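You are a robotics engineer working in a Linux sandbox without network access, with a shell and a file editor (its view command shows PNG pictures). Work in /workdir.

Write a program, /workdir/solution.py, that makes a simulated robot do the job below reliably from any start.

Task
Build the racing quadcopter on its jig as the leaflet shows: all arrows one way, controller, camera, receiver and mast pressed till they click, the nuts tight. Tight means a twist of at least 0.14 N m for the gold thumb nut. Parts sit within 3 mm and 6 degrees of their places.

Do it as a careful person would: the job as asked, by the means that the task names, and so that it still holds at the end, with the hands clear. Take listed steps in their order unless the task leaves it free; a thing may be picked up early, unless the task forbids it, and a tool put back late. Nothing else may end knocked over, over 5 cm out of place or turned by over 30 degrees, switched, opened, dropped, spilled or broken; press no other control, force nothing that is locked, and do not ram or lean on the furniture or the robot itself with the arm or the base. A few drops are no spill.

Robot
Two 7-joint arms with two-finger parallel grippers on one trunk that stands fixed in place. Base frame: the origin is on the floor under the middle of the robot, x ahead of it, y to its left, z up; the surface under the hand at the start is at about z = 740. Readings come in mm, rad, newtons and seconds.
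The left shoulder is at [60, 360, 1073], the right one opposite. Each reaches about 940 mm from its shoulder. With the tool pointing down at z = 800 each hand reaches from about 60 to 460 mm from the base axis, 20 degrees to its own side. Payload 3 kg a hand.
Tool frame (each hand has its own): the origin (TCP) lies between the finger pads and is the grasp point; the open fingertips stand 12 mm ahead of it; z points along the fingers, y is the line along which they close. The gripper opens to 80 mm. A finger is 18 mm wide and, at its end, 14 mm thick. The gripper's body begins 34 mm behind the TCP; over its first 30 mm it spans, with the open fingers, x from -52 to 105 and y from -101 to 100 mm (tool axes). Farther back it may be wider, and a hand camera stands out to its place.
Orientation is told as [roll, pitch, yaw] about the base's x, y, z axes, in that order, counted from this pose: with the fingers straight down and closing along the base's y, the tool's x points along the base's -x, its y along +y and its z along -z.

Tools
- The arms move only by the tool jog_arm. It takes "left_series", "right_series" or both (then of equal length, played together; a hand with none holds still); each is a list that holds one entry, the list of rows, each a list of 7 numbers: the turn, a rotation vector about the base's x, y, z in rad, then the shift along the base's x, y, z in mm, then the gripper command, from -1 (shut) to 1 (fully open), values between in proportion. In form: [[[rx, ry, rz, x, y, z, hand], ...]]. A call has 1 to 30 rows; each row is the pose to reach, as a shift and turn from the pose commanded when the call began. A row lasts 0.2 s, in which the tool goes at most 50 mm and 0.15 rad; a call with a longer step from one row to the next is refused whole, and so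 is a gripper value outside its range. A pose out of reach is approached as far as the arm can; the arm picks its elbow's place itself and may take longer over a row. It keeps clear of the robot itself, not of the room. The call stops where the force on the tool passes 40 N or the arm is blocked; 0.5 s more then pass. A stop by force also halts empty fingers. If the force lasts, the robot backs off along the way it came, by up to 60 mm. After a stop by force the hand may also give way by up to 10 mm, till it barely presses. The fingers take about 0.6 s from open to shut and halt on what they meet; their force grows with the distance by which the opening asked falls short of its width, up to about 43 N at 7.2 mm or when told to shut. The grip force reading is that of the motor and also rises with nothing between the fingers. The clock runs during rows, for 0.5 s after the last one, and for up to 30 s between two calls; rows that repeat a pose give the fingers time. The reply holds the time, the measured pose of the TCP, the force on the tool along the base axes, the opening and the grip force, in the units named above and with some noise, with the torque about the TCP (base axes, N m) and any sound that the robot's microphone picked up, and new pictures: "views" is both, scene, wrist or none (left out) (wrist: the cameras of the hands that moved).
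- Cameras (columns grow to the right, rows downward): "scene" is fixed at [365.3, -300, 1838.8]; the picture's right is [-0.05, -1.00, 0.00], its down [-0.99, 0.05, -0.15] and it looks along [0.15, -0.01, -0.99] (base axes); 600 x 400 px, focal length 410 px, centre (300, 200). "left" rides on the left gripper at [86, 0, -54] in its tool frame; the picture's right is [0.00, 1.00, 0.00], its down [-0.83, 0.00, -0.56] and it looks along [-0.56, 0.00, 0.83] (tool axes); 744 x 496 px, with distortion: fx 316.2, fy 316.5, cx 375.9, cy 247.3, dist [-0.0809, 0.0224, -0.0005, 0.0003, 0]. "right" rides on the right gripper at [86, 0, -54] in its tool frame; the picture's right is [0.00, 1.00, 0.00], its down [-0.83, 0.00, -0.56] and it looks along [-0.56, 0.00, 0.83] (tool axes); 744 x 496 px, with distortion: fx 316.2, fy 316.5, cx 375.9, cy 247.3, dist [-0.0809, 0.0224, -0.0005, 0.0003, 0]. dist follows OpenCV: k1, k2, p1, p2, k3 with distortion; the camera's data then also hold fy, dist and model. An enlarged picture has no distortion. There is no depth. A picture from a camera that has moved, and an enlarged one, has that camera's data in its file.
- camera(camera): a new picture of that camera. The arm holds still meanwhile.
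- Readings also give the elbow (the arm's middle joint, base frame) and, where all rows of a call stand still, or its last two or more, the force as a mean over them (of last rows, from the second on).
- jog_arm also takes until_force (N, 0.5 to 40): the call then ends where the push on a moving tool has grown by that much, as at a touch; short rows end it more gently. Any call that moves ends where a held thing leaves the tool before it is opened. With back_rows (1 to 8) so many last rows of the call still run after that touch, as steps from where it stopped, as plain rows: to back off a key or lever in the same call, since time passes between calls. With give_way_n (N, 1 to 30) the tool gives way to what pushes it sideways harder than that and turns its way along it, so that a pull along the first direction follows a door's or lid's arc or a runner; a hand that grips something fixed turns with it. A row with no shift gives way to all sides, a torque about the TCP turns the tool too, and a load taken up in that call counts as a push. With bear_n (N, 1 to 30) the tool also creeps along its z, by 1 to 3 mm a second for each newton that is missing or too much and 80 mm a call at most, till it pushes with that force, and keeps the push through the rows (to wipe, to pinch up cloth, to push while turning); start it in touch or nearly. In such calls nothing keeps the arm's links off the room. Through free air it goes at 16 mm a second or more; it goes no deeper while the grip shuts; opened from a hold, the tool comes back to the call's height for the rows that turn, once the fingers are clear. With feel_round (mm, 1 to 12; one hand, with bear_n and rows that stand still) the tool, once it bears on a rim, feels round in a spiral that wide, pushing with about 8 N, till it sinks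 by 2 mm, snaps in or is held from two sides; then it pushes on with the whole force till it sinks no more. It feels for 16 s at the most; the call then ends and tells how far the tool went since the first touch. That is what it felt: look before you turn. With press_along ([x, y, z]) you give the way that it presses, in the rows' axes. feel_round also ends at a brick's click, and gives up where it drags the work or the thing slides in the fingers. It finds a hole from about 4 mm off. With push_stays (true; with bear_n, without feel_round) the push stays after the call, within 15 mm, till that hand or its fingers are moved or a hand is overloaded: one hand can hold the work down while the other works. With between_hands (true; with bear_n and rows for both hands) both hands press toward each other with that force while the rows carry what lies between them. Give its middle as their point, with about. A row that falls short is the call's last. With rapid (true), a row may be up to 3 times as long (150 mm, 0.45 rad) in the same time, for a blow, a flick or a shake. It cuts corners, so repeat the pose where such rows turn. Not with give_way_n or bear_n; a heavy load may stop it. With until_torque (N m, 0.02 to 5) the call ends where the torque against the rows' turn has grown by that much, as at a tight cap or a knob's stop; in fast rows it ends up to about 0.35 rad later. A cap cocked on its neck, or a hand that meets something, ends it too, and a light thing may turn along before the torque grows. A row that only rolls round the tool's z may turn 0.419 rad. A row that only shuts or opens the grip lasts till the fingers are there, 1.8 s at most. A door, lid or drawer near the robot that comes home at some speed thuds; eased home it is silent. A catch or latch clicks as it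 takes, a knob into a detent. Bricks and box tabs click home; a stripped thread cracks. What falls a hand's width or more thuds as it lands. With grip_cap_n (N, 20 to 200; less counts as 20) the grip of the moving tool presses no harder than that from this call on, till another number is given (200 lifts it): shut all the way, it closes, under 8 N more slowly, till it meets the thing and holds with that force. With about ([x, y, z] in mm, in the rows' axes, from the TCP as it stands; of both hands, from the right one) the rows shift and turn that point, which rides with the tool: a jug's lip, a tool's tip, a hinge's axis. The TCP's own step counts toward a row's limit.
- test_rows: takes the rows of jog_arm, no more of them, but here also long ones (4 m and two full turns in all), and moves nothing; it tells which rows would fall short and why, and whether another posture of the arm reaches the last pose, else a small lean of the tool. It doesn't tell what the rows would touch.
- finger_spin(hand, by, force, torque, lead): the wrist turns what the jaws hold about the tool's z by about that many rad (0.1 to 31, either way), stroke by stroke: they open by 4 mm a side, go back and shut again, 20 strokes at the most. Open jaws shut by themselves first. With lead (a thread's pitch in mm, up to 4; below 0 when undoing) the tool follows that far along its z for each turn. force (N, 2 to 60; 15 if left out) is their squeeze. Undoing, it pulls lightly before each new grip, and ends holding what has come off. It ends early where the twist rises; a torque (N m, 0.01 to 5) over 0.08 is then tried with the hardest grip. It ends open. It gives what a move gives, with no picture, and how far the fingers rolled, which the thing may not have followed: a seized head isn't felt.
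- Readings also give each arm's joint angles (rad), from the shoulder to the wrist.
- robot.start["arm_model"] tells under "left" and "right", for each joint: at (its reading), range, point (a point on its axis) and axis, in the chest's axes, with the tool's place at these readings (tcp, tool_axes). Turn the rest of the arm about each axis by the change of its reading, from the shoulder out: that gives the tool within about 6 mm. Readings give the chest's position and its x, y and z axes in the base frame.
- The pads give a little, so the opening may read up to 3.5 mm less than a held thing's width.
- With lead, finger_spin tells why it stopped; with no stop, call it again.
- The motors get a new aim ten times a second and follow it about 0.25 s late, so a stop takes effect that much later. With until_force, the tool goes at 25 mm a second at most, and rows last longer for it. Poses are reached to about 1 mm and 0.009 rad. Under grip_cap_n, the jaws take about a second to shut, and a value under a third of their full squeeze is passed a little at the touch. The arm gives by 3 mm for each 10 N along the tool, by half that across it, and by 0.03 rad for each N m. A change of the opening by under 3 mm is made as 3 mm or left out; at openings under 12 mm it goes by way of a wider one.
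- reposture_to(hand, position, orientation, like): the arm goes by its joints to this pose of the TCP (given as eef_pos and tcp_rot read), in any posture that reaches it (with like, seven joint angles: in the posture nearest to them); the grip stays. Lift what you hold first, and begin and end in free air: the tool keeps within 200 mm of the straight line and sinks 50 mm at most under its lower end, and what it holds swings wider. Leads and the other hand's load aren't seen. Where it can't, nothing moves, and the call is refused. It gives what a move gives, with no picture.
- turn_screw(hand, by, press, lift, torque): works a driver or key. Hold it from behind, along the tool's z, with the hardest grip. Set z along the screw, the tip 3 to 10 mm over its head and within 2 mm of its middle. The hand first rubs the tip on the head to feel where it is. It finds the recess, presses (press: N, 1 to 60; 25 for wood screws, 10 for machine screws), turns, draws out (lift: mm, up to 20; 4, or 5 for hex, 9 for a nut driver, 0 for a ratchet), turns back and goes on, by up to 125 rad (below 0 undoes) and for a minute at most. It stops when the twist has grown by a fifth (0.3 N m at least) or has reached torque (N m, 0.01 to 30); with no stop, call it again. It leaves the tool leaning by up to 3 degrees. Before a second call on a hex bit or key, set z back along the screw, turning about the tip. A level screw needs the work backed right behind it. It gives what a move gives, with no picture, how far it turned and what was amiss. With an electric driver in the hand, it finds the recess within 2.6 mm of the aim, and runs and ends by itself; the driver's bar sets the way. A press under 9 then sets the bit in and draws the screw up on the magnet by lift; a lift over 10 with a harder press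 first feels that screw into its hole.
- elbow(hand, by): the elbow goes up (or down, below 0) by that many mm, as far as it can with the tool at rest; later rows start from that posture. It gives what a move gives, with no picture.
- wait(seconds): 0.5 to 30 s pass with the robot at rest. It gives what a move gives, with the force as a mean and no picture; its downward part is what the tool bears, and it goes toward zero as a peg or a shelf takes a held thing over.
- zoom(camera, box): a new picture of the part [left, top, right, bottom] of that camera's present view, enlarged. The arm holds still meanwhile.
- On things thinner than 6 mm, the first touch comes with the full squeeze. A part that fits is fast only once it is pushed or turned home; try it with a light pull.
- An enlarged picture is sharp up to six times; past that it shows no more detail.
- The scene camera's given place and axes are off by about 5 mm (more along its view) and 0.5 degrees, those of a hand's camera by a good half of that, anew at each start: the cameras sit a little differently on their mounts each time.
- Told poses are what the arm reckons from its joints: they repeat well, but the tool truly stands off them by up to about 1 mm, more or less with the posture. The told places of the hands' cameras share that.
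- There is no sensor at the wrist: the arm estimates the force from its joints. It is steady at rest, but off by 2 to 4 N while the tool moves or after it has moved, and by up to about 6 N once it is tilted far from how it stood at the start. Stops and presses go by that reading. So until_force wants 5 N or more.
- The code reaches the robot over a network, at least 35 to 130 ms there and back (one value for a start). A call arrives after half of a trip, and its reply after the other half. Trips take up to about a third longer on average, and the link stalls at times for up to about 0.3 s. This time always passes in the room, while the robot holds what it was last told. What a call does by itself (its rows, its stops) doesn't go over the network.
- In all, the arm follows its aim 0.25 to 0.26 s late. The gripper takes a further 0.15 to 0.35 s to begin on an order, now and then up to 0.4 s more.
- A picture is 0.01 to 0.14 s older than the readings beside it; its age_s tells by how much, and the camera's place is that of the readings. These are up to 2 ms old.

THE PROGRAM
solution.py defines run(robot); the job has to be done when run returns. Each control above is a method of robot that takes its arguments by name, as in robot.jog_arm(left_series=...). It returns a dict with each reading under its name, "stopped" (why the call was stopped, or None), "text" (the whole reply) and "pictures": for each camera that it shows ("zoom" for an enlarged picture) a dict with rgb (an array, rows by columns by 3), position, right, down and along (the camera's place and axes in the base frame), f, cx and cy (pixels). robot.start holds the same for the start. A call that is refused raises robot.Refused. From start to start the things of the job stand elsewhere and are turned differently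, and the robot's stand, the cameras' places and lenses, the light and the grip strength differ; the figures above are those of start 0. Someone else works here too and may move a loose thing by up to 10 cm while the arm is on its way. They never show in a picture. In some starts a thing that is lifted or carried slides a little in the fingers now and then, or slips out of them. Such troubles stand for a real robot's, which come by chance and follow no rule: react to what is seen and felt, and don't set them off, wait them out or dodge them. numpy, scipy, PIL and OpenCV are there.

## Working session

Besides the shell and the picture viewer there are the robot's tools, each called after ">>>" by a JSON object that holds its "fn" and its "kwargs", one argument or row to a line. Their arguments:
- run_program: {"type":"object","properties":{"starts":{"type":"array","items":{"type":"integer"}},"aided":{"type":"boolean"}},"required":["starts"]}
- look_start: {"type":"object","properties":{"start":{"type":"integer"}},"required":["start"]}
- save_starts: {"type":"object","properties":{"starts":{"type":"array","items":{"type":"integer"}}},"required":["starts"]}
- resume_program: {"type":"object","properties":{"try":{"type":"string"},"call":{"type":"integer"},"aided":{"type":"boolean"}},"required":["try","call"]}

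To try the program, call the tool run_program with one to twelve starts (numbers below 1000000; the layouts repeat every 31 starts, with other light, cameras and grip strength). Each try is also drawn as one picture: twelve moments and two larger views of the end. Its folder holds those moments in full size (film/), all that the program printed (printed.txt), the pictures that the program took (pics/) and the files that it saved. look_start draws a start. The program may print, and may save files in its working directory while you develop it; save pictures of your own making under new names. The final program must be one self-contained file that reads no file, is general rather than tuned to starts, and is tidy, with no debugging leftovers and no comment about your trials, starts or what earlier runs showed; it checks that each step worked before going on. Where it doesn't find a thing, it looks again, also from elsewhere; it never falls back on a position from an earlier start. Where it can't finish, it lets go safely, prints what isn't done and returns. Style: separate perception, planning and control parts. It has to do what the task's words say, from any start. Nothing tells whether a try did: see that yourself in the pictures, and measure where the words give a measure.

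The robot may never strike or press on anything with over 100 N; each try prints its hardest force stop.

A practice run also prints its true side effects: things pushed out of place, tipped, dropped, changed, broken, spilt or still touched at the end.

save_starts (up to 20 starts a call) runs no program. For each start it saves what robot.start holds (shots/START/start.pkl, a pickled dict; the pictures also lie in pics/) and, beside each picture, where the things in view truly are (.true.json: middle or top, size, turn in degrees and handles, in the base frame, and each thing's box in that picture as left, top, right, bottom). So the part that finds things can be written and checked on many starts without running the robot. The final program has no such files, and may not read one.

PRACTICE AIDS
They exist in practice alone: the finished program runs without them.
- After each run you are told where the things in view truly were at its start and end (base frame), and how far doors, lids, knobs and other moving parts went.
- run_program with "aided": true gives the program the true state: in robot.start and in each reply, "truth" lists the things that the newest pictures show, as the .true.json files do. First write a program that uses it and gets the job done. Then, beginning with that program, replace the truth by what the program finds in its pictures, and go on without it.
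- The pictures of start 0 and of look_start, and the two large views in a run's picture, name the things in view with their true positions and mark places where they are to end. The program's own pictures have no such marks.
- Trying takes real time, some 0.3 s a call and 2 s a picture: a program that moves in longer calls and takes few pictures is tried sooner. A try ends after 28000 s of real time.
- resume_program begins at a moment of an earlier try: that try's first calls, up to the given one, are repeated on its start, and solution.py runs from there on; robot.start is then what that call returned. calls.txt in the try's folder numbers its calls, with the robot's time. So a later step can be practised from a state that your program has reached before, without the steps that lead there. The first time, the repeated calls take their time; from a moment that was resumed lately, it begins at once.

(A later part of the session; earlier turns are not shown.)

>>> {"fn": "run_program", "kwargs": {
  "starts": [284,285,286,287,288,289,290,291,292,293,294,295]
}}

```text
start 284: the program ran to its end; ended at 1633 s after 859 calls; force stops 1, the hardest at 40 N; side effects: none; picture: runs/048_start284/film.png
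truly, at the start (base frame, mm): bottom plate middle [759.0, 110.0, 781.0], turned -87.0 degrees; orange motor arm middle [818.0, -416.0, 757.0], turned -11.0 degrees; white motor arm middle [598.0, -356.0, 757.0], turned -104.0 degrees; white motor arm middle [691.0, -322.0, 757.0], turned -115.0 degrees; grey deck plate middle [586.0, 39.0, 765.0], turned -59.0 degrees; blue power board middle [579.0, -479.0, 744.0], turned -176.0 degrees; purple standoff middle [566.0, 288.0, 755.0], turned 31.0 degrees; purple standoff middle [769.0, 225.0, 755.0], turned 170.0 degrees; purple standoff middle [411.0, 96.0, 755.0], turned -177.0 degrees; purple standoff middle [383.0, -72.0, 755.0], turned -3.0 degrees; top plate middle [511.0, -153.0, 750.0], turned 34.0 degrees; red flight controller middle [693.0, -446.0, 745.0], turned -56.0 degrees; yellow nose camera middle [459.0, -336.0, 749.0], turned -79.0 degrees; green tail receiver middle [428.0, -469.0, 748.0], turned 23.0 degrees; white compass mast middle [893.0, 301.0, 762.0], turned -37.0 degrees; gold thumb nut middle [793.0, -119.0, 746.0], turned -71.0 degrees
truly, at the end (base frame, mm): bottom plate middle [650.0, -122.0, 784.0], turned -90.0 degrees; orange motor arm middle [704.0, -191.0, 778.0], turned -45.0 degrees; orange motor arm middle [597.0, -192.0, 778.0], turned -135.0 degrees; white motor arm middle [596.0, -48.0, 778.0], turned 135.0 degrees; white motor arm middle [704.0, -48.0, 778.0], turned 45.0 degrees; grey deck plate middle [650.0, -122.0, 777.0], turned -90.0 degrees; blue power board middle [650.0, -115.0, 774.0], turned -90.0 degrees; purple standoff middle [628.0, -80.0, 784.0], turned -48.0 degrees; purple standoff middle [672.0, -79.0, 784.0], turned -156.0 degrees; purple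 standoff middle [628.0, -160.0, 784.0], turned -139.0 degrees; top plate middle [650.0, -122.0, 805.0], turned -90.0 degrees; red flight controller middle [650.0, -120.0, 784.0], turned -90.0 degrees; green tail receiver middle [650.0, -52.0, 777.0], turned -90.0 degrees; white compass mast middle [650.0, -120.0, 824.0], turned -130.0 degrees; gold thumb nut middle [628.0, -160.0, 808.0], turned -132.0 degrees; gold thumb nut middle [672.0, -80.0, 808.0], turned -54.0 degrees

start 285: the program ran to its end; ended at 1878 s after 1344 calls; force stops 1, the hardest at 40 N; side effects: none; picture: runs/048_start285/film.png
truly, at the start (base frame, mm): bottom plate middle [735.0, 103.0, 781.0], turned -94.0 degrees; orange motor arm middle [646.0, -367.0, 757.0], turned -81.0 degrees; orange motor arm middle [436.0, -325.0, 757.0], turned -63.0 degrees; white motor arm middle [516.0, -333.0, 757.0], turned -89.0 degrees; white motor arm middle [707.0, -340.0, 757.0], turned -91.0 degrees; grey deck plate middle [518.0, -128.0, 756.0], turned -134.0 degrees; blue power board middle [902.0, -404.0, 744.0], turned 159.0 degrees; purple standoff middle [678.0, -95.0, 761.0], turned 27.0 degrees; purple standoff middle [804.0, 180.0, 755.0], turned -161.0 degrees; purple standoff middle [872.0, 182.0, 755.0], turned -15.0 degrees; purple standoff middle [405.0, 81.0, 755.0], turned 112.0 degrees; top plate middle [609.0, 114.0, 761.0], turned 50.0 degrees; red flight controller middle [548.0, -484.0, 745.0], turned -12.0 degrees; yellow nose camera middle [758.0, -326.0, 749.0], turned -162.0 degrees; green tail receiver middle [675.0, -505.0, 748.0], turned 20.0 degrees; white compass mast middle [823.0, 270.0, 762.0], turned -22.0 degrees
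truly, at the end (base frame, mm): bottom plate middle [621.0, -129.0, 784.0], turned -64.0 degrees; orange motor arm middle [704.0, -164.0, 775.0], turned -14.0 degrees; orange motor arm middle [600.0, -216.0, 770.0], turned -111.0 degrees; white motor arm middle [539.0, -116.0, 768.0], turned -160.0 degrees; white motor arm middle [667.0, -67.0, 775.0], turned 18.0 degrees; grey deck plate middle [620.0, -129.0, 782.0], turned -64.0 degrees; blue power board middle [617.0, -123.0, 779.0], turned -64.0 degrees; purple standoff middle [656.0, -153.0, 794.0], turned -147.0 degrees; purple standoff middle [621.0, -82.0, 790.0], turned -79.0 degrees; purple standoff middle [582.0, -101.0, 785.0], turned -5.0 degrees; purple standoff middle [617.0, -173.0, 789.0], turned 157.0 degrees; top plate middle [446.0, -135.0, 746.0], turned -96.0 degrees; red flight controller middle [618.0, -127.0, 789.0], turned -64.0 degrees; yellow nose camera middle [647.0, -186.0, 789.0], turned -64.0 degrees; green tail receiver middle [590.0, -66.0, 778.0], turned -64.0 degrees; white compass mast middle [823.0, 270.0, 762.0], turned -22.0 degrees
Stopped: there is no place to set the top plate down. Not fitted: top plate, nut, nut, nut, nut, mast.

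start 286: the program ran to its end; ended at 1586 s after 793 calls; force stops 1, the hardest at 40 N; side effects: none; picture: runs/048_start286/film.png
truly, at the start (base frame, mm): bottom plate middle [733.0, 102.0, 781.0], turned -103.0 degrees; orange motor arm middle [645.0, -350.0, 757.0], turned -90.0 degrees; orange motor arm middle [542.0, -450.0, 757.0], turned 139.0 degrees; white motor arm middle [447.0, -227.0, 757.0], turned 93.0 degrees; white motor arm middle [695.0, -317.0, 757.0], turned 87.0 degrees; grey deck plate middle [454.0, 219.0, 751.0], turned -63.0 degrees; blue power board middle [901.0, -459.0, 744.0], turned 127.0 degrees; purple standoff middle [451.0, 73.0, 755.0], turned -19.0 degrees; purple standoff middle [504.0, -8.0, 755.0], turned 147.0 degrees; purple standoff middle [606.0, -63.0, 761.0], turned 104.0 degrees; purple standoff middle [512.0, -101.0, 755.0], turned 46.0 degrees; top plate middle [617.0, 82.0, 761.0], turned 105.0 degrees; red flight controller middle [781.0, -305.0, 745.0], turned -119.0 degrees; yellow nose camera middle [712.0, -474.0, 749.0], turned -162.0 degrees; green tail receiver middle [386.0, -277.0, 748.0], turned -92.0 degrees; white compass mast middle [863.0, 201.0, 762.0], turned -96.0 degrees
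truly, at the end (base frame, mm): bottom plate middle [650.0, -122.0, 784.0], turned -90.0 degrees; orange motor arm middle [705.0, -191.0, 778.0], turned -45.0 degrees; orange motor arm middle [597.0, -193.0, 778.0], turned -134.0 degrees; white motor arm middle [704.0, -48.0, 778.0], turned 45.0 degrees; white motor arm middle [596.0, -48.0, 778.0], turned 135.0 degrees; grey deck plate middle [650.0, -122.0, 777.0], turned -90.0 degrees; blue power board middle [650.0, -115.0, 774.0], turned -89.0 degrees; purple standoff middle [628.0, -80.0, 784.0], turned 13.0 degrees; purple standoff middle [629.0, -160.0, 784.0], turned 128.0 degrees; top plate middle [651.0, -123.0, 805.0], turned -90.0 degrees; red flight controller middle [650.0, -120.0, 784.0], turned -89.0 degrees; green tail receiver middle [650.0, -53.0, 777.0], turned -90.0 degrees; white compass mast middle [651.0, -120.0, 824.0], turned -104.0 degrees; gold thumb nut middle [672.0, -160.0, 808.0], turned -17.0 degrees; gold thumb nut middle [628.0, -80.0, 808.0], turned -147.0 degrees; gold thumb nut middle [628.0, -160.0, 808.0], turned 173.0 degrees

start 287: the program ran to its end; ended at 1729 s after 936 calls; force stops 0; side effects: none; picture: runs/048_start287/film.png
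truly, at the start (base frame, mm): bottom plate middle [578.0, 182.0, 775.0], turned -2.0 degrees; orange motor arm middle [655.0, -339.0, 757.0], turned -28.0 degrees; orange motor arm middle [445.0, -112.0, 757.0], turned 161.0 degrees; white motor arm middle [416.0, -283.0, 757.0], turned -92.0 degrees; white motor arm middle [525.0, -371.0, 757.0], turned -106.0 degrees; grey deck plate middle [432.0, 241.0, 751.0], turned -92.0 degrees; blue power board middle [876.0, -460.0, 744.0], turned 36.0 degrees; purple standoff middle [920.0, 204.0, 755.0], turned 137.0 degrees; purple standoff middle [789.0, -143.0, 755.0], turned -98.0 degrees; purple standoff middle [595.0, 297.0, 755.0], turned -136.0 degrees; purple standoff middle [645.0, 5.0, 761.0], turned 18.0 degrees; top plate middle [535.0, 25.0, 755.0], turned -134.0 degrees; red flight controller middle [781.0, -207.0, 745.0], turned 12.0 degrees; yellow nose camera middle [572.0, -479.0, 749.0], turned 76.0 degrees; green tail receiver middle [631.0, -440.0, 748.0], turned 106.0 degrees; white compass mast middle [851.0, 181.0, 762.0], turned 172.0 degrees
truly, at the end (base frame, mm): bottom plate middle [650.0, -122.0, 784.0], turned -90.0 degrees; orange motor arm middle [705.0, -191.0, 778.0], turned -44.0 degrees; orange motor arm middle [597.0, -192.0, 778.0], turned -135.0 degrees; white motor arm middle [704.0, -48.0, 778.0], turned 45.0 degrees; white motor arm middle [596.0, -47.0, 778.0], turned 134.0 degrees; grey deck plate middle [650.0, -122.0, 777.0], turned -89.0 degrees; blue power board middle [651.0, -115.0, 774.0], turned -89.0 degrees; purple standoff middle [672.0, -79.0, 784.0], turned 67.0 degrees; purple standoff middle [673.0, -159.0, 784.0], turned -32.0 degrees; purple standoff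 middle [628.0, -79.0, 784.0], turned -115.0 degrees; purple standoff middle [629.0, -159.0, 784.0], turned 45.0 degrees; top plate middle [650.0, -122.0, 805.0], turned -90.0 degrees; red flight controller middle [651.0, -119.0, 784.0], turned -89.0 degrees; green tail receiver middle [650.0, -52.0, 777.0], turned -90.0 degrees; white compass mast middle [650.0, -119.0, 824.0], turned 173.0 degrees; gold thumb nut middle [628.0, -79.0, 808.0], turned 118.0 degrees

start 288: the program ran to its end; ended at 1795 s after 909 calls; force stops 0; side effects: none; picture: runs/048_start288/film.png
truly, at the start (base frame, mm): bottom plate middle [759.0, -4.0, 781.0], turned -93.0 degrees; orange motor arm middle [642.0, -433.0, 757.0], turned 87.0 degrees; orange motor arm middle [425.0, -447.0, 757.0], turned 158.0 degrees; white motor arm middle [560.0, -459.0, 757.0], turned -87.0 degrees; white motor arm middle [696.0, -453.0, 757.0], turned -91.0 degrees; grey deck plate middle [525.0, 45.0, 766.0], turned 172.0 degrees; blue power board middle [754.0, -388.0, 744.0], turned 91.0 degrees; purple standoff middle [468.0, -17.0, 755.0], turned 90.0 degrees; purple standoff middle [600.0, 177.0, 755.0], turned 148.0 degrees; purple standoff middle [772.0, -121.0, 746.0], turned -89.0 degrees; purple standoff middle [393.0, -107.0, 755.0], turned -35.0 degrees; top plate middle [667.0, -22.0, 761.0], turned 86.0 degrees; red flight controller middle [720.0, -573.0, 745.0], turned -68.0 degrees; yellow nose camera middle [937.0, -480.0, 749.0], turned -55.0 degrees; green tail receiver middle [526.0, -570.0, 748.0], turned -39.0 degrees; white compass mast middle [430.0, 173.0, 762.0], turned -121.0 degrees
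truly, at the end (base frame, mm): bottom plate middle [650.0, -222.0, 784.0], turned -90.0 degrees; orange motor arm middle [597.0, -292.0, 778.0], turned -134.0 degrees; orange motor arm middle [704.0, -292.0, 778.0], turned -45.0 degrees; white motor arm middle [596.0, -148.0, 778.0], turned 135.0 degrees; white motor arm middle [704.0, -148.0, 778.0], turned 45.0 degrees; grey deck plate middle [650.0, -222.0, 777.0], turned -90.0 degrees; blue power board middle [650.0, -215.0, 774.0], turned -90.0 degrees; purple standoff middle [628.0, -179.0, 784.0], turned 67.0 degrees; purple standoff middle [672.0, -260.0, 784.0], turned -92.0 degrees; purple standoff middle [628.0, -259.0, 784.0], turned -5.0 degrees; top plate middle [650.0, -222.0, 805.0], turned -90.0 degrees; red flight controller middle [650.0, -219.0, 784.0], turned -90.0 degrees; yellow nose camera middle [650.0, -285.0, 781.0], turned -90.0 degrees; green tail receiver middle [650.0, -152.0, 777.0], turned -90.0 degrees; white compass mast middle [650.0, -220.0, 824.0], turned -135.0 degrees; gold thumb nut middle [628.0, -260.0, 808.0], turned -143.0 degrees

start 289: the program ran to its end; ended at 1619 s after 828 calls; force stops 0; side effects: none; picture: runs/048_start289/film.png
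truly, at the start (base frame, mm): bottom plate middle [457.0, 97.0, 779.0], turned -99.0 degrees; orange motor arm middle [708.0, -297.0, 757.0], turned -9.0 degrees; orange motor arm middle [529.0, -359.0, 757.0], turned -88.0 degrees; white motor arm middle [608.0, -340.0, 757.0], turned -90.0 degrees; white motor arm middle [421.0, -323.0, 757.0], turned -120.0 degrees; grey deck plate middle [430.0, -91.0, 751.0], turned 122.0 degrees; blue power board middle [785.0, -199.0, 744.0], turned 59.0 degrees; purple standoff middle [657.0, -41.0, 761.0], turned -111.0 degrees; purple standoff middle [726.0, 248.0, 749.0], turned 2.0 degrees; purple standoff middle [636.0, 243.0, 761.0], turned 8.0 degrees; purple standoff middle [616.0, -79.0, 761.0], turned 146.0 degrees; top plate middle [853.0, 219.0, 752.0], turned -111.0 degrees; red flight controller middle [772.0, -399.0, 745.0], turned 3.0 degrees; yellow nose camera middle [417.0, -217.0, 749.0], turned -120.0 degrees; green tail receiver middle [468.0, -434.0, 748.0], turned -172.0 degrees; white compass mast middle [428.0, 250.0, 762.0], turned 43.0 degrees
truly, at the end (base frame, mm): bottom plate middle [650.0, -123.0, 784.0], turned -90.0 degrees; orange motor arm middle [704.0, -192.0, 778.0], turned -45.0 degrees; orange motor arm middle [596.0, -192.0, 778.0], turned -135.0 degrees; white motor arm middle [596.0, -48.0, 778.0], turned 135.0 degrees; white motor arm middle [704.0, -48.0, 778.0], turned 45.0 degrees; grey deck plate middle [650.0, -122.0, 777.0], turned -90.0 degrees; blue power board middle [651.0, -116.0, 774.0], turned -90.0 degrees; purple standoff middle [629.0, -160.0, 784.0], turned -91.0 degrees; purple standoff middle [629.0, -80.0, 784.0], turned 84.0 degrees; purple standoff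 middle [672.0, -80.0, 784.0], turned 39.0 degrees; purple standoff middle [673.0, -160.0, 784.0], turned 144.0 degrees; top plate middle [650.0, -122.0, 805.0], turned -90.0 degrees; red flight controller middle [651.0, -120.0, 784.0], turned -90.0 degrees; green tail receiver middle [650.0, -52.0, 777.0], turned -90.0 degrees; white compass mast middle [650.0, -120.0, 824.0], turned 55.0 degrees; gold thumb nut middle [672.0, -80.0, 808.0], turned 64.0 degrees

start 290: the program ran to its end; ended at 1771 s after 964 calls; force stops 0; side effects: none; picture: runs/048_start290/film.png
truly, at the start (base frame, mm): bottom plate middle [736.0, 104.0, 776.0], turned 149.0 degrees; orange motor arm middle [641.0, -455.0, 757.0], turned -90.0 degrees; orange motor arm middle [505.0, -461.0, 757.0], turned 86.0 degrees; white motor arm middle [566.0, -477.0, 757.0], turned -96.0 degrees; white motor arm middle [702.0, -482.0, 757.0], turned -100.0 degrees; grey deck plate middle [457.0, -164.0, 751.0], turned 49.0 degrees; blue power board middle [934.0, -501.0, 744.0], turned -161.0 degrees; purple standoff middle [588.0, -176.0, 761.0], turned 81.0 degrees; purple standoff middle [380.0, 172.0, 755.0], turned 61.0 degrees; purple standoff middle [431.0, 59.0, 755.0], turned -149.0 degrees; purple standoff middle [802.0, 191.0, 755.0], turned 105.0 degrees; top plate middle [508.0, 53.0, 756.0], turned 91.0 degrees; red flight controller middle [870.0, -581.0, 745.0], turned 120.0 degrees; yellow nose camera middle [482.0, -298.0, 749.0], turned 130.0 degrees; green tail receiver middle [366.0, -302.0, 748.0], turned 30.0 degrees; white compass mast middle [865.0, 66.0, 762.0], turned 1.0 degrees
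truly, at the end (base frame, mm): bottom plate middle [650.0, -223.0, 784.0], turned -90.0 degrees; orange motor arm middle [704.0, -292.0, 778.0], turned -45.0 degrees; orange motor arm middle [597.0, -293.0, 778.0], turned -134.0 degrees; white motor arm middle [596.0, -148.0, 778.0], turned 135.0 degrees; white motor arm middle [704.0, -148.0, 778.0], turned 45.0 degrees; grey deck plate middle [650.0, -222.0, 777.0], turned -90.0 degrees; blue power board middle [650.0, -215.0, 774.0], turned -90.0 degrees; purple standoff middle [672.0, -260.0, 784.0], turned -114.0 degrees; purple standoff middle [628.0, -180.0, 784.0], turned -20.0 degrees; purple standoff middle [628.0, -260.0, 784.0], turned 59.0 degrees; purple standoff middle [672.0, -180.0, 784.0], turned 148.0 degrees; top plate middle [650.0, -222.0, 805.0], turned -90.0 degrees; red flight controller middle [650.0, -220.0, 784.0], turned -90.0 degrees; yellow nose camera middle [650.0, -285.0, 781.0], turned -89.0 degrees; green tail receiver middle [650.0, -152.0, 777.0], turned -90.0 degrees; white compass mast middle [650.0, -220.0, 824.0], turned -36.0 degrees

start 291: the program ran to its end; ended at 1514 s after 758 calls; force stops 1, the hardest at 40 N; side effects: none; picture: runs/048_start291/film.png
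truly, at the start (base frame, mm): bottom plate middle [745.0, 18.0, 781.0], turned -90.0 degrees; orange motor arm middle [908.0, -539.0, 757.0], turned 114.0 degrees; orange motor arm middle [386.0, -333.0, 757.0], turned 46.0 degrees; white motor arm middle [499.0, -266.0, 757.0], turned 73.0 degrees; white motor arm middle [777.0, -293.0, 757.0], turned -92.0 degrees; grey deck plate middle [430.0, -16.0, 751.0], turned -58.0 degrees; blue power board middle [750.0, -513.0, 744.0], turned -62.0 degrees; purple standoff middle [416.0, 103.0, 755.0], turned -139.0 degrees; purple standoff middle [480.0, 113.0, 755.0], turned -175.0 degrees; purple standoff middle [836.0, 97.0, 755.0], turned -128.0 degrees; purple standoff middle [685.0, 195.0, 755.0], turned 134.0 degrees; top plate middle [616.0, -82.0, 757.0], turned -45.0 degrees; red flight controller middle [678.0, -411.0, 745.0], turned -154.0 degrees; yellow nose camera middle [613.0, -416.0, 749.0], turned 92.0 degrees; green tail receiver middle [421.0, -432.0, 748.0], turned -24.0 degrees; white compass mast middle [759.0, 177.0, 762.0], turned -137.0 degrees
truly, at the end (base frame, mm): bottom plate middle [650.0, -222.0, 784.0], turned -90.0 degrees; orange motor arm middle [597.0, -293.0, 778.0], turned -133.0 degrees; orange motor arm middle [704.0, -291.0, 778.0], turned -45.0 degrees; white motor arm middle [704.0, -148.0, 778.0], turned 44.0 degrees; white motor arm middle [596.0, -147.0, 778.0], turned 135.0 degrees; grey deck plate middle [650.0, -222.0, 777.0], turned -90.0 degrees; blue power board middle [650.0, -215.0, 774.0], turned -90.0 degrees; purple standoff middle [628.0, -180.0, 784.0], turned -95.0 degrees; purple standoff middle [628.0, -260.0, 784.0], turned 41.0 degrees; purple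 standoff middle [672.0, -260.0, 784.0], turned -54.0 degrees; purple standoff middle [672.0, -180.0, 784.0], turned 141.0 degrees; top plate middle [650.0, -222.0, 805.0], turned -90.0 degrees; red flight controller middle [650.0, -220.0, 784.0], turned -90.0 degrees; yellow nose camera middle [650.0, -285.0, 781.0], turned -90.0 degrees; green tail receiver middle [650.0, -152.0, 777.0], turned -90.0 degrees; white compass mast middle [650.0, -220.0, 824.0], turned -140.0 degrees

start 292: the program ran to its end; ended at 1652 s after 859 calls; force stops 0; side effects: none; picture: runs/048_start292/film.png
truly, at the start (base frame, mm): bottom plate middle [740.0, 91.0, 781.0], turned -90.0 degrees; orange motor arm middle [511.0, -391.0, 757.0], turned 137.0 degrees; orange motor arm middle [507.0, -154.0, 757.0], turned 107.0 degrees; white motor arm middle [772.0, -130.0, 757.0], turned -84.0 degrees; white motor arm middle [644.0, -409.0, 757.0], turned 83.0 degrees; grey deck plate middle [607.0, 254.0, 760.0], turned -9.0 degrees; blue power board middle [772.0, -383.0, 744.0], turned -87.0 degrees; purple standoff middle [433.0, 31.0, 755.0], turned -71.0 degrees; purple standoff middle [418.0, -51.0, 755.0], turned -30.0 degrees; purple standoff middle [870.0, 149.0, 755.0], turned 13.0 degrees; top plate middle [645.0, 90.0, 761.0], turned -90.0 degrees; red flight controller middle [915.0, -362.0, 745.0], turned 124.0 degrees; yellow nose camera middle [749.0, -480.0, 749.0], turned 177.0 degrees; green tail receiver middle [365.0, -431.0, 748.0], turned 147.0 degrees; white compass mast middle [812.0, 268.0, 762.0], turned -40.0 degrees; gold thumb nut middle [550.0, -278.0, 746.0], turned 70.0 degrees
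truly, at the end (base frame, mm): bottom plate middle [650.0, -122.0, 784.0], turned -90.0 degrees; orange motor arm middle [597.0, -193.0, 778.0], turned -133.0 degrees; orange motor arm middle [704.0, -192.0, 778.0], turned -45.0 degrees; white motor arm middle [596.0, -48.0, 778.0], turned 135.0 degrees; white motor arm middle [704.0, -48.0, 778.0], turned 44.0 degrees; grey deck plate middle [650.0, -122.0, 777.0], turned -90.0 degrees; blue power board middle [651.0, -115.0, 774.0], turned -90.0 degrees; purple standoff middle [628.0, -160.0, 784.0], turned -42.0 degrees; purple standoff middle [672.0, -160.0, 784.0], turned -49.0 degrees; purple standoff middle [628.0, -80.0, 784.0], turned 133.0 degrees; purple standoff middle [672.0, -80.0, 784.0], turned 56.0 degrees; top plate middle [650.0, -122.0, 805.0], turned -90.0 degrees; red flight controller middle [651.0, -120.0, 784.0], turned -90.0 degrees; green tail receiver middle [650.0, -53.0, 777.0], turned -90.0 degrees; white compass mast middle [650.0, -120.0, 824.0], turned -41.0 degrees; gold thumb nut middle [628.0, -160.0, 808.0], turned 3.0 degrees

start 293: the program ran to its end; ended at 1659 s after 881 calls; force stops 0; side effects: none; picture: runs/048_start293/film.png
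truly, at the start (base frame, mm): bottom plate middle [724.0, 126.0, 781.0], turned 163.0 degrees; orange motor arm middle [808.0, -460.0, 757.0], turned -27.0 degrees; orange motor arm middle [352.0, -346.0, 757.0], turned 45.0 degrees; white motor arm middle [616.0, -374.0, 757.0], turned -103.0 degrees; white motor arm middle [894.0, -368.0, 757.0], turned -3.0 degrees; grey deck plate middle [580.0, 126.0, 766.0], turned -93.0 degrees; blue power board middle [718.0, -313.0, 744.0], turned 98.0 degrees; purple standoff middle [395.0, 78.0, 755.0], turned -98.0 degrees; purple standoff middle [473.0, 111.0, 755.0], turned -155.0 degrees; purple standoff middle [754.0, 280.0, 755.0], turned 10.0 degrees; purple standoff middle [411.0, 281.0, 755.0], turned -35.0 degrees; top plate middle [518.0, -63.0, 751.0], turned 151.0 degrees; red flight controller middle [469.0, -190.0, 745.0], turned 174.0 degrees; yellow nose camera middle [522.0, -297.0, 749.0], turned -73.0 degrees; green tail receiver middle [684.0, -483.0, 748.0], turned 160.0 degrees; white compass mast middle [863.0, 169.0, 762.0], turned 107.0 degrees
truly, at the end (base frame, mm): bottom plate middle [650.0, -123.0, 784.0], turned -90.0 degrees; orange motor arm middle [597.0, -193.0, 778.0], turned -134.0 degrees; orange motor arm middle [704.0, -192.0, 778.0], turned -45.0 degrees; white motor arm middle [704.0, -48.0, 778.0], turned 45.0 degrees; white motor arm middle [596.0, -48.0, 778.0], turned 135.0 degrees; grey deck plate middle [650.0, -123.0, 777.0], turned -90.0 degrees; blue power board middle [650.0, -115.0, 774.0], turned -89.0 degrees; purple standoff middle [628.0, -160.0, 784.0], turned -68.0 degrees; purple standoff middle [672.0, -80.0, 784.0], turned 60.0 degrees; purple standoff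 middle [628.0, -80.0, 784.0], turned -112.0 degrees; top plate middle [650.0, -123.0, 805.0], turned -90.0 degrees; red flight controller middle [650.0, -120.0, 784.0], turned -90.0 degrees; green tail receiver middle [649.0, -53.0, 777.0], turned -90.0 degrees; white compass mast middle [650.0, -120.0, 824.0], turned 113.0 degrees; gold thumb nut middle [628.0, -160.0, 808.0], turned 4.0 degrees; gold thumb nut middle [628.0, -80.0, 808.0], turned 153.0 degrees

start 294: the program ran to its end; ended at 1679 s after 912 calls; force stops 0; side effects: none; picture: runs/048_start294/film.png
truly, at the start (base frame, mm): bottom plate middle [745.0, 118.0, 781.0], turned -90.0 degrees; orange motor arm middle [458.0, -200.0, 757.0], turned 134.0 degrees; orange motor arm middle [505.0, -342.0, 757.0], turned -59.0 degrees; white motor arm middle [585.0, -350.0, 757.0], turned -90.0 degrees; white motor arm middle [692.0, -350.0, 757.0], turned -92.0 degrees; grey deck plate middle [510.0, 66.0, 761.0], turned 103.0 degrees; blue power board middle [756.0, -450.0, 744.0], turned 101.0 degrees; purple standoff middle [738.0, 243.0, 755.0], turned -144.0 degrees; purple standoff middle [582.0, 27.0, 755.0], turned -102.0 degrees; purple standoff middle [512.0, -94.0, 755.0], turned 89.0 degrees; purple standoff middle [790.0, -25.0, 755.0], turned 138.0 degrees; top plate middle [860.0, 186.0, 746.0], turned 73.0 degrees; red flight controller middle [644.0, -479.0, 745.0], turned -103.0 degrees; yellow nose camera middle [406.0, -458.0, 749.0], turned 70.0 degrees; green tail receiver middle [722.0, -508.0, 748.0], turned 3.0 degrees; white compass mast middle [746.0, 289.0, 762.0], turned -91.0 degrees
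truly, at the end (base frame, mm): bottom plate middle [650.0, -123.0, 784.0], turned -90.0 degrees; orange motor arm middle [703.0, -193.0, 778.0], turned -46.0 degrees; orange motor arm middle [597.0, -193.0, 778.0], turned -133.0 degrees; white motor arm middle [596.0, -48.0, 778.0], turned 135.0 degrees; white motor arm middle [705.0, -49.0, 778.0], turned 44.0 degrees; grey deck plate middle [650.0, -123.0, 777.0], turned -90.0 degrees; blue power board middle [650.0, -115.0, 774.0], turned -89.0 degrees; purple standoff middle [628.0, -80.0, 784.0], turned 178.0 degrees; purple standoff middle [628.0, -160.0, 784.0], turned -67.0 degrees; purple standoff middle [672.0, -80.0, 784.0], turned 171.0 degrees; top plate middle [650.0, -123.0, 805.0], turned -90.0 degrees; red flight controller middle [650.0, -120.0, 784.0], turned -90.0 degrees; green tail receiver middle [650.0, -53.0, 777.0], turned -90.0 degrees; white compass mast middle [650.0, -120.0, 824.0], turned -95.0 degrees; gold thumb nut middle [628.0, -80.0, 808.0], turned 1.0 degrees; gold thumb nut middle [672.0, -160.0, 808.0], turned -141.0 degrees

start 295: the program ran to its end; ended at 1717 s after 916 calls; force stops 0; side effects: none; picture: runs/048_start295/film.png
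truly, at the start (base frame, mm): bottom plate middle [742.0, 104.0, 781.0], turned -89.0 degrees; orange motor arm middle [450.0, -76.0, 757.0], turned 96.0 degrees; orange motor arm middle [591.0, -356.0, 757.0], turned 69.0 degrees; white motor arm middle [361.0, -312.0, 757.0], turned 119.0 degrees; white motor arm middle [758.0, -330.0, 757.0], turned -97.0 degrees; grey deck plate middle [459.0, -195.0, 751.0], turned 175.0 degrees; blue power board middle [845.0, -392.0, 744.0], turned -5.0 degrees; purple standoff middle [463.0, 161.0, 755.0], turned -88.0 degrees; purple standoff middle [664.0, 2.0, 761.0], turned -54.0 degrees; purple standoff middle [528.0, -39.0, 746.0], turned 89.0 degrees; purple standoff middle [725.0, -2.0, 761.0], turned 155.0 degrees; top plate middle [571.0, 103.0, 761.0], turned 90.0 degrees; red flight controller middle [695.0, -427.0, 745.0], turned -84.0 degrees; yellow nose camera middle [775.0, -500.0, 749.0], turned 142.0 degrees; green tail receiver middle [492.0, -476.0, 748.0], turned -18.0 degrees; white compass mast middle [771.0, 267.0, 762.0], turned -179.0 degrees
truly, at the end (base frame, mm): bottom plate middle [650.0, -122.0, 784.0], turned -90.0 degrees; orange motor arm middle [597.0, -192.0, 778.0], turned -134.0 degrees; orange motor arm middle [704.0, -192.0, 778.0], turned -45.0 degrees; white motor arm middle [596.0, -48.0, 778.0], turned 135.0 degrees; white motor arm middle [704.0, -48.0, 778.0], turned 44.0 degrees; grey deck plate middle [650.0, -122.0, 777.0], turned -90.0 degrees; blue power board middle [650.0, -115.0, 774.0], turned -90.0 degrees; purple standoff middle [629.0, -80.0, 784.0], turned -40.0 degrees; purple standoff middle [673.0, -80.0, 784.0], turned -70.0 degrees; purple standoff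 middle [628.0, -159.0, 784.0], turned 113.0 degrees; purple standoff middle [672.0, -160.0, 784.0], turned 136.0 degrees; top plate middle [650.0, -122.0, 805.0], turned -90.0 degrees; red flight controller middle [650.0, -120.0, 784.0], turned -90.0 degrees; green tail receiver middle [650.0, -52.0, 777.0], turned -90.0 degrees; white compass mast middle [650.0, -120.0, 824.0], turned 173.0 degrees; gold thumb nut middle [672.0, -160.0, 808.0], turned -37.0 degrees
```

View /workdir/runs/048_start285/film.png

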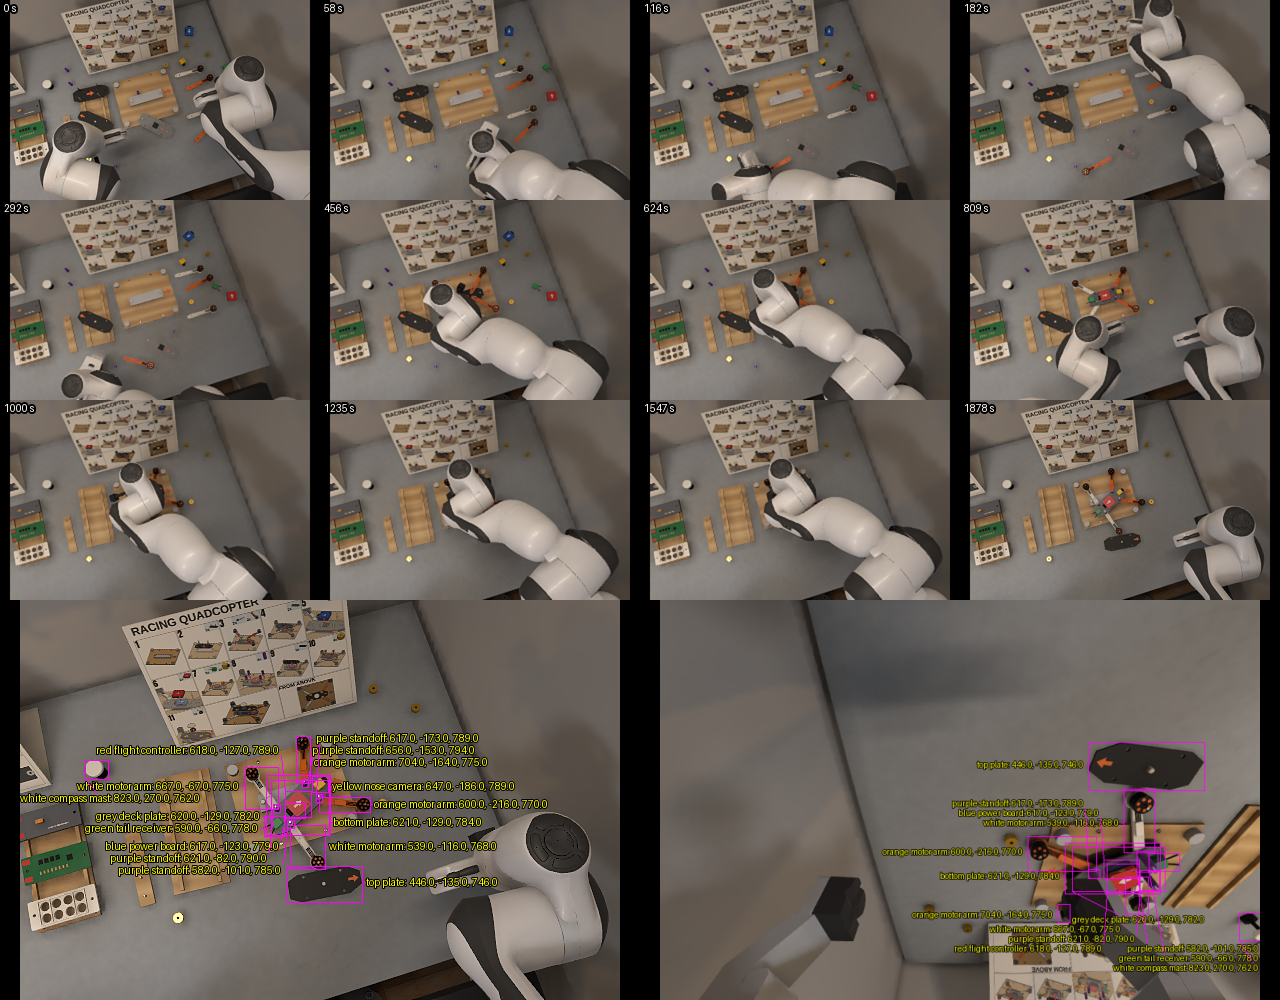

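```bash
cd /workdir; ls runs/048_start285 | head; ls runs/048_start285/pics | wc -l; head -3 runs/048_start285/calls.txt | cut -c1-300; wc -l runs/048_start285/calls.txt; grep -n -i -E "stop|force|feel" runs/048_start285/calls.txt | wc -l; cat tmp/pm.py
```

```text
calls.txt
film
film.png
pics
printed.txt
solution.py
400
1 2.5 s reposture_to
2 3.9 s reposture_to
3 4.7 s jog_arm
1344 runs/048_start285/calls.txt
0
import sys,cv2,numpy as np,glob
run=sys.argv[1]; ims=[]
for n in sys.argv[2:]:
    f=glob.glob(f'/workdir/runs/{run}/pics/{int(n):03d}_*.png')[0]
    im=cv2.resize(cv2.imread(f),(620,413)); cv2.putText(im,n,(5,22),0,0.8,(0,255,255),2); ims.append(im)
while len(ims)%3: ims.append(np.zeros_like(ims[0]))
cv2.imwrite('/workdir/tmp/o.png',np.vstack([np.hstack(ims[i:i+3]) for i in range(0,len(ims),3)]))
```

```bash
cd /workdir && ls runs/048_start285/pics | grep png | tr '\n' ' ' | cut -c1-3000; echo; awk '$2>860 && $2<1120' runs/048_start285/calls.txt | awk '{printf "%s:%s:%s ",$1,$2,substr($4,1,3)}'; cat runs/048_start285/pics/120*.json | head -30
```

```text
000_left.png 000_right.png 000_scene.png 004_right.png 009_left.png 013_left.png 016_left.png 017_zoom.png 022_right.png 026_right.png 029_right.png 033_right.png 034_zoom.png 038_zoom.png 048_zoom.png 051_zoom.png 061_right.png 066_zoom.png 075_zoom.png 082_zoom.png 096_zoom.png 1004_zoom.png 1014_zoom.png 1029_right.png 1032_right.png 1035_right.png 1038_zoom.png 1047_zoom.png 1052_zoom.png 1061_zoom.png 1071_zoom.png 1081_zoom.png 108_right.png 1092_zoom.png 1095_zoom.png 1103_right.png 1106_right.png 1109_zoom.png 1119_zoom.png 111_right.png 1124_zoom.png 1133_zoom.png 1143_zoom.png 114_right.png 1153_zoom.png 1165_zoom.png 1168_zoom.png 1177_right.png 1180_right.png 1183_zoom.png 118_zoom.png 1192_zoom.png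 1197_right.png 1200_right.png 1203_right.png 1206_zoom.png 1215_zoom.png 1220_zoom.png 1229_zoom.png 1240_zoom.png 1250_zoom.png 1261_zoom.png 1269_right.png 1272_right.png 1276_zoom.png 127_zoom.png 1285_zoom.png 1290_zoom.png 1299_zoom.png 130_zoom.png 1310_zoom.png 1320_zoom.png 1331_zoom.png 1334_zoom.png 1342_right.png 1345_right.png 1349_zoom.png 1358_zoom.png 1363_zoom.png 1373_zoom.png 1383_zoom.png 1393_zoom.png 140_zoom.png 149_zoom.png 152_zoom.png 162_right.png 166_right.png 171_zoom.png 179_zoom.png 186_zoom.png 196_zoom.png 207_right.png 211_right.png 214_right.png 218_zoom.png 227_zoom.png 231_zoom.png 242_zoom.png 252_zoom.png 257_zoom.png 267_zoom.png 272_zoom.png 281_zoom.png 286_zoom.png 296_zoom.png 301_zoom.png 304_right.png 307_right.png 310_right.png 314_zoom.png 322_zoom.png 326_zoom.png 336_zoom.png 341_zoom.png 349_zoom.png 356_zoom.png 365_zoom.png 371_zoom.png 379_zoom.png 387_zoom.png 398_zoom.png 403_zoom.png 413_zoom.png 418_zoom.png 427_zoom.png 433_zoom.png 442_zoom.png 445_zoom.png 454_zoom.png 463_zoom.png 470_zoom.png 479_zoom.png 484_zoom.png 493_zoom.png 501_zoom.png 515_zoom.png 523_zoom.png 530_zoom.png 544_zoom.png 552_zoom.png 555_zoom.png 565_zoom.png 573_zoom.png 577_zoom.png 586_zoom.png 594_zoom.png 602_zoom.png 615_zoom.png 623_zoom.png 631_zoom.png 641_zoom.png 646_zoom.png 654_zoom.png 664_zoom.png 674_zoom.png 679_zoom.png 687_zoom.png 691_zoom.png 701_zoom.png 709_zoom.png 714_zoom.png 723_zoom.png 729_zoom.png 737_zoom.png 741_zoom.png 752_zoom.png 760_zoom.png 765_zoom.png 774_zoom.png 779_zoom.png 788_zoom.png 794_right.png 797_right.png 800_right.png 804_zoom.png 813_zoom.png 818_zoom.png 827_zoom.png 837_zoom.png 848_zoom.png 865_zoom.png 874_right.png 877_right.png 880_zoom.png 891_right.png 894_right.png 897_right.png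 900_zoom.png 910_zoom.png 915_zoom.png 924_zoom.png 934_zoom.png 945_zoom.png 956_zoom.png 964_right.png 967_right.png 970_zoom.png 979_zoom.png 984_zoom.png 994_zoom.png 

679:861.2:jog 680:862.2:jog 681:863.3:jog 682:864.5:jog 683:865.6:jog 684:866.5:jog 685:866.6:zoo 686:869.2:rep 687:871.2:rep 688:873.1:rep 689:873.2:zoo 690:874.2:jog 691:875.4:jog 692:876.8:jog 693:877.9:jog 694:878.7:jog 695:879.6:jog 696:881.2:jog 697:885.2:rep 698:887.5:rep 699:888.3:jog 700:888.4:zoo 701:889.5:rep 702:891.1:jog 703:892.0:jog 704:893.4:jog 705:894.5:jog 706:895.7:jog 707:896.4:jog 708:896.5:zoo 709:898.1:rep 710:898.9:jog 711:899.6:jog 712:899.6:zoo 713:900.8:jog 714:901.7:jog 715:902.5:jog 716:904.2:jog 717:907.6:jog 718:909.1:jog 719:910.3:jog 720:911.1:jog 721:911.1:zoo 722:913.0:jog 723:914.0:rep 724:916.2:rep 725:917.0:jog 726:917.0:zoo 727:918.3:rep 728:919.5:jog 729:920.5:jog 730:922.5:jog 731:923.2:jog 732:924.9:jog 733:926.0:jog 734:927.5:jog 735:927.6:zoo 736:929.5:rep 737:931.5:rep 738:933.1:jog 739:935.1:rep 740:935.9:jog 741:935.9:cam 742:937.5:rep 743:939.0:jog 744:939.3:cam 745:940.5:rep 746:941.2:jog 747:941.3:cam 748:949.5:rep 749:950.2:jog 750:950.3:zoo 751:951.5:rep 752:952.7:jog 753:953.8:jog 754:955.6:jog 755:956.3:jog 756:958.0:jog 757:959.2:jog 758:960.0:jog 759:960.1:zoo 760:961.9:rep 761:963.0:rep 762:963.8:jog 763:964.5:jog 764:964.6:zoo 765:965.7:jog 766:966.5:jog 767:967.2:jog 768:969.1:jog 769:970.7:jog 770:971.5:jog 771:972.2:jog 772:973.0:jog 773:973.0:zoo 774:974.1:jog 775:974.8:jog 776:975.6:jog 777:977.1:jog 778:978.8:jog 779:995.9:jog 780:996.9:jog 781:997.8:jog 782:998.6:jog 783:998.6:zoo 784:999.9:jog 785:1000.7:jog 786:1001.4:jog 787:1003.1:jog 788:1004.7:jog 789:1021.9:jog 790:1022.6:jog 791:1023.6:jog 792:1024.3:jog 793:1024.4:zoo 794:1025.6:jog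 795:1026.4:jog 796:1027.1:jog 797:1028.8:jog 798:1030.4:jog 799:1047.6:jog 800:1048.5:jog 801:1049.4:jog 802:1051.6:rep 803:1053.6:rep 804:1055.5:rep 805:1057.5:rep 806:1059.4:rep 807:1061.3:rep 808:1062.6:rep 809:1062.6:zoo 810:1063.7:jog 811:1065.1:jog 812:1066.2:jog 813:1067.4:jog 814:1068.5:jog 815:1069.5:rep 816:1075.3:rep 817:1076.0:jog 818:1076.1:cam 819:1077.7:rep 820:1078.4:jog 821:1078.5:cam 822:1080.7:rep 823:1081.5:jog 824:1081.5:zoo 825:1082.6:rep 826:1083.6:jog 827:1084.5:jog 828:1086.4:jog 829:1087.1:jog 830:1088.8:jog 831:1090.1:jog 832:1091.0:jog 833:1092.6:rep 834:1093.4:jog 835:1093.4:cam 836:1095.0:rep 837:1095.7:jog 838:1095.8:cam 839:1096.9:rep 840:1097.7:jog 841:1097.7:cam 842:1100.1:rep 843:1100.8:jog 844:1100.9:zoo 845:1102.0:rep 846:1103.2:jog 847:1104.1:jog 848:1105.7:jog 849:1106.4:jog 850:1107.9:jog 851:1109.0:jog 852:1109.8:jog 853:1109.9:zoo 854:1111.3:rep 855:1113.2:rep 856:1114.0:jog 857:1114.8:jog 858:1114.8:zoo 859:1115.9:jog 860:1116.7:jog 861:1117.4:jog 862:1119.2:jog {"position": [486.0, -187.8, 981.2], "right": [-0.7213, 0.6926, -0.0046], "down": [0.6414, 0.6705, 0.3727], "along": [0.2612, 0.2659, -0.928], "f": 316.2, "cx": 375.9, "cy": 247.3, "fy": 316.5, "dist": [-0.0809, 0.0224, -0.0005, 0.0003, 0], "model": "radial", "age_s": 0.027}{"position": [467.1, -162.1, 980.9], "right": [-0.4407, 0.8977, 0.0022], "down": [0.833, 0.408, 0.3738], "along": [0.3346, 0.1666, -0.9275], "f": 316.2, "cx": 375.9, "cy": 247.3, "fy": 316.5, "dist": [-0.0809, 0.0224, -0.0005, 0.0003, 0], "model": "radial", "age_s": 0.016}{"position": [504.5, -71.2, 878.0], "right": [0.908, 0.3611, 0.2127], "down": [0.2381, -0.8623, 0.4471], "along": [0.3449, -0.3552, -0.8689], "f": 405.6, "cx": 370.1, "cy": 298.8, "age_s": 0.016}
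```

```bash
cd /workdir && python3 tmp/pm.py 048_start285 788 804 813 818 827 837 848 865 874
```

```text
(no output)
```

View /workdir/tmp/o.png

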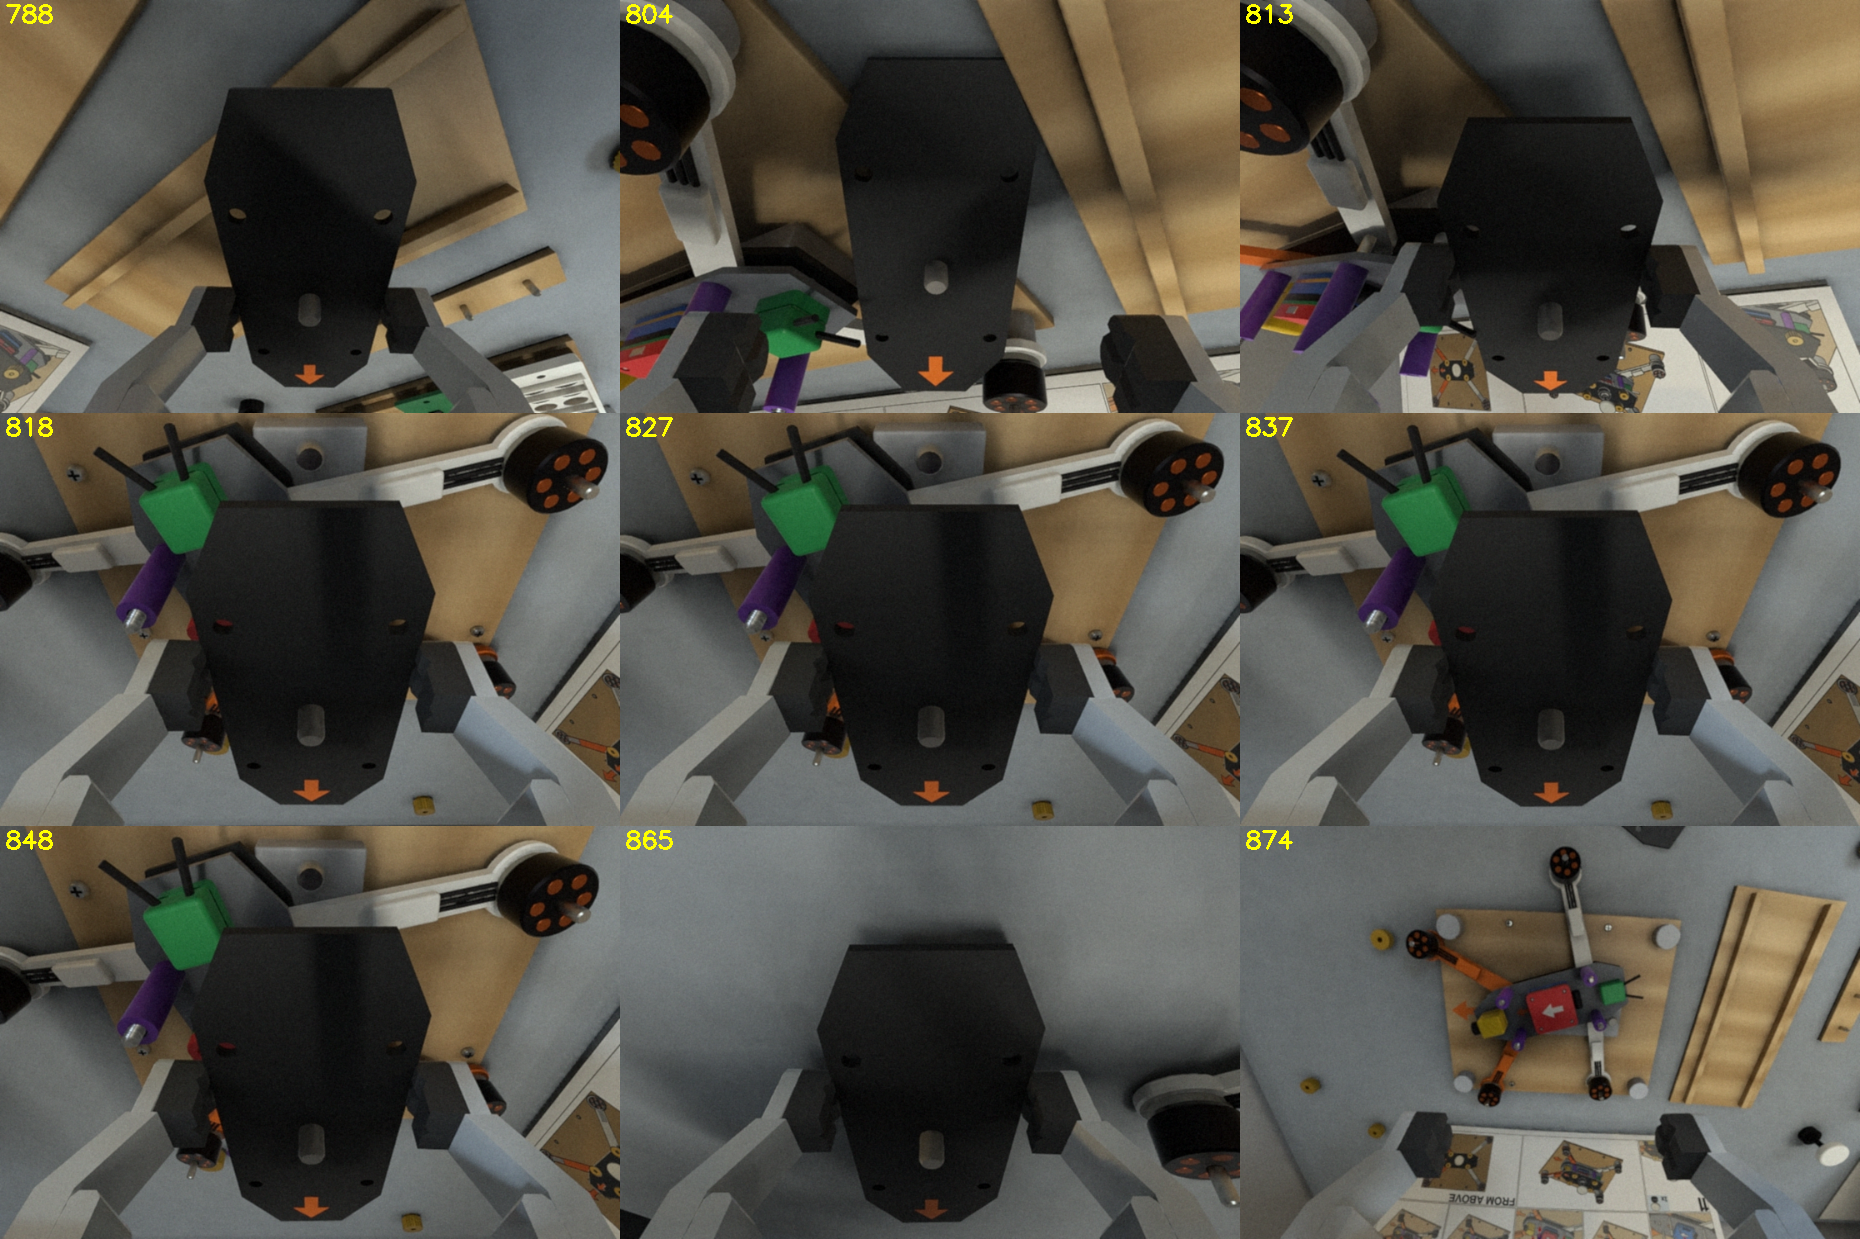

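```bash
cd /workdir && python3 - <<'EOF'
import cv2,numpy as np,glob
ims=[]
for n in (797,800,804,813):
    im=cv2.imread(glob.glob(f'runs/048_start285/pics/{n}_*.png')[0]); im=cv2.resize(im,(900,600),interpolation=cv2.INTER_CUBIC)
    im=(255*(im/255.)**0.7).astype(np.uint8); cv2.putText(im,str(n),(5,22),0,0.8,(0,255,255),2); ims.append(im)
cv2.imwrite('tmp/o.png',np.vstack([np.hstack(ims[:2]),np.hstack(ims[2:])]))
EOF
```

```text
(no output)
```

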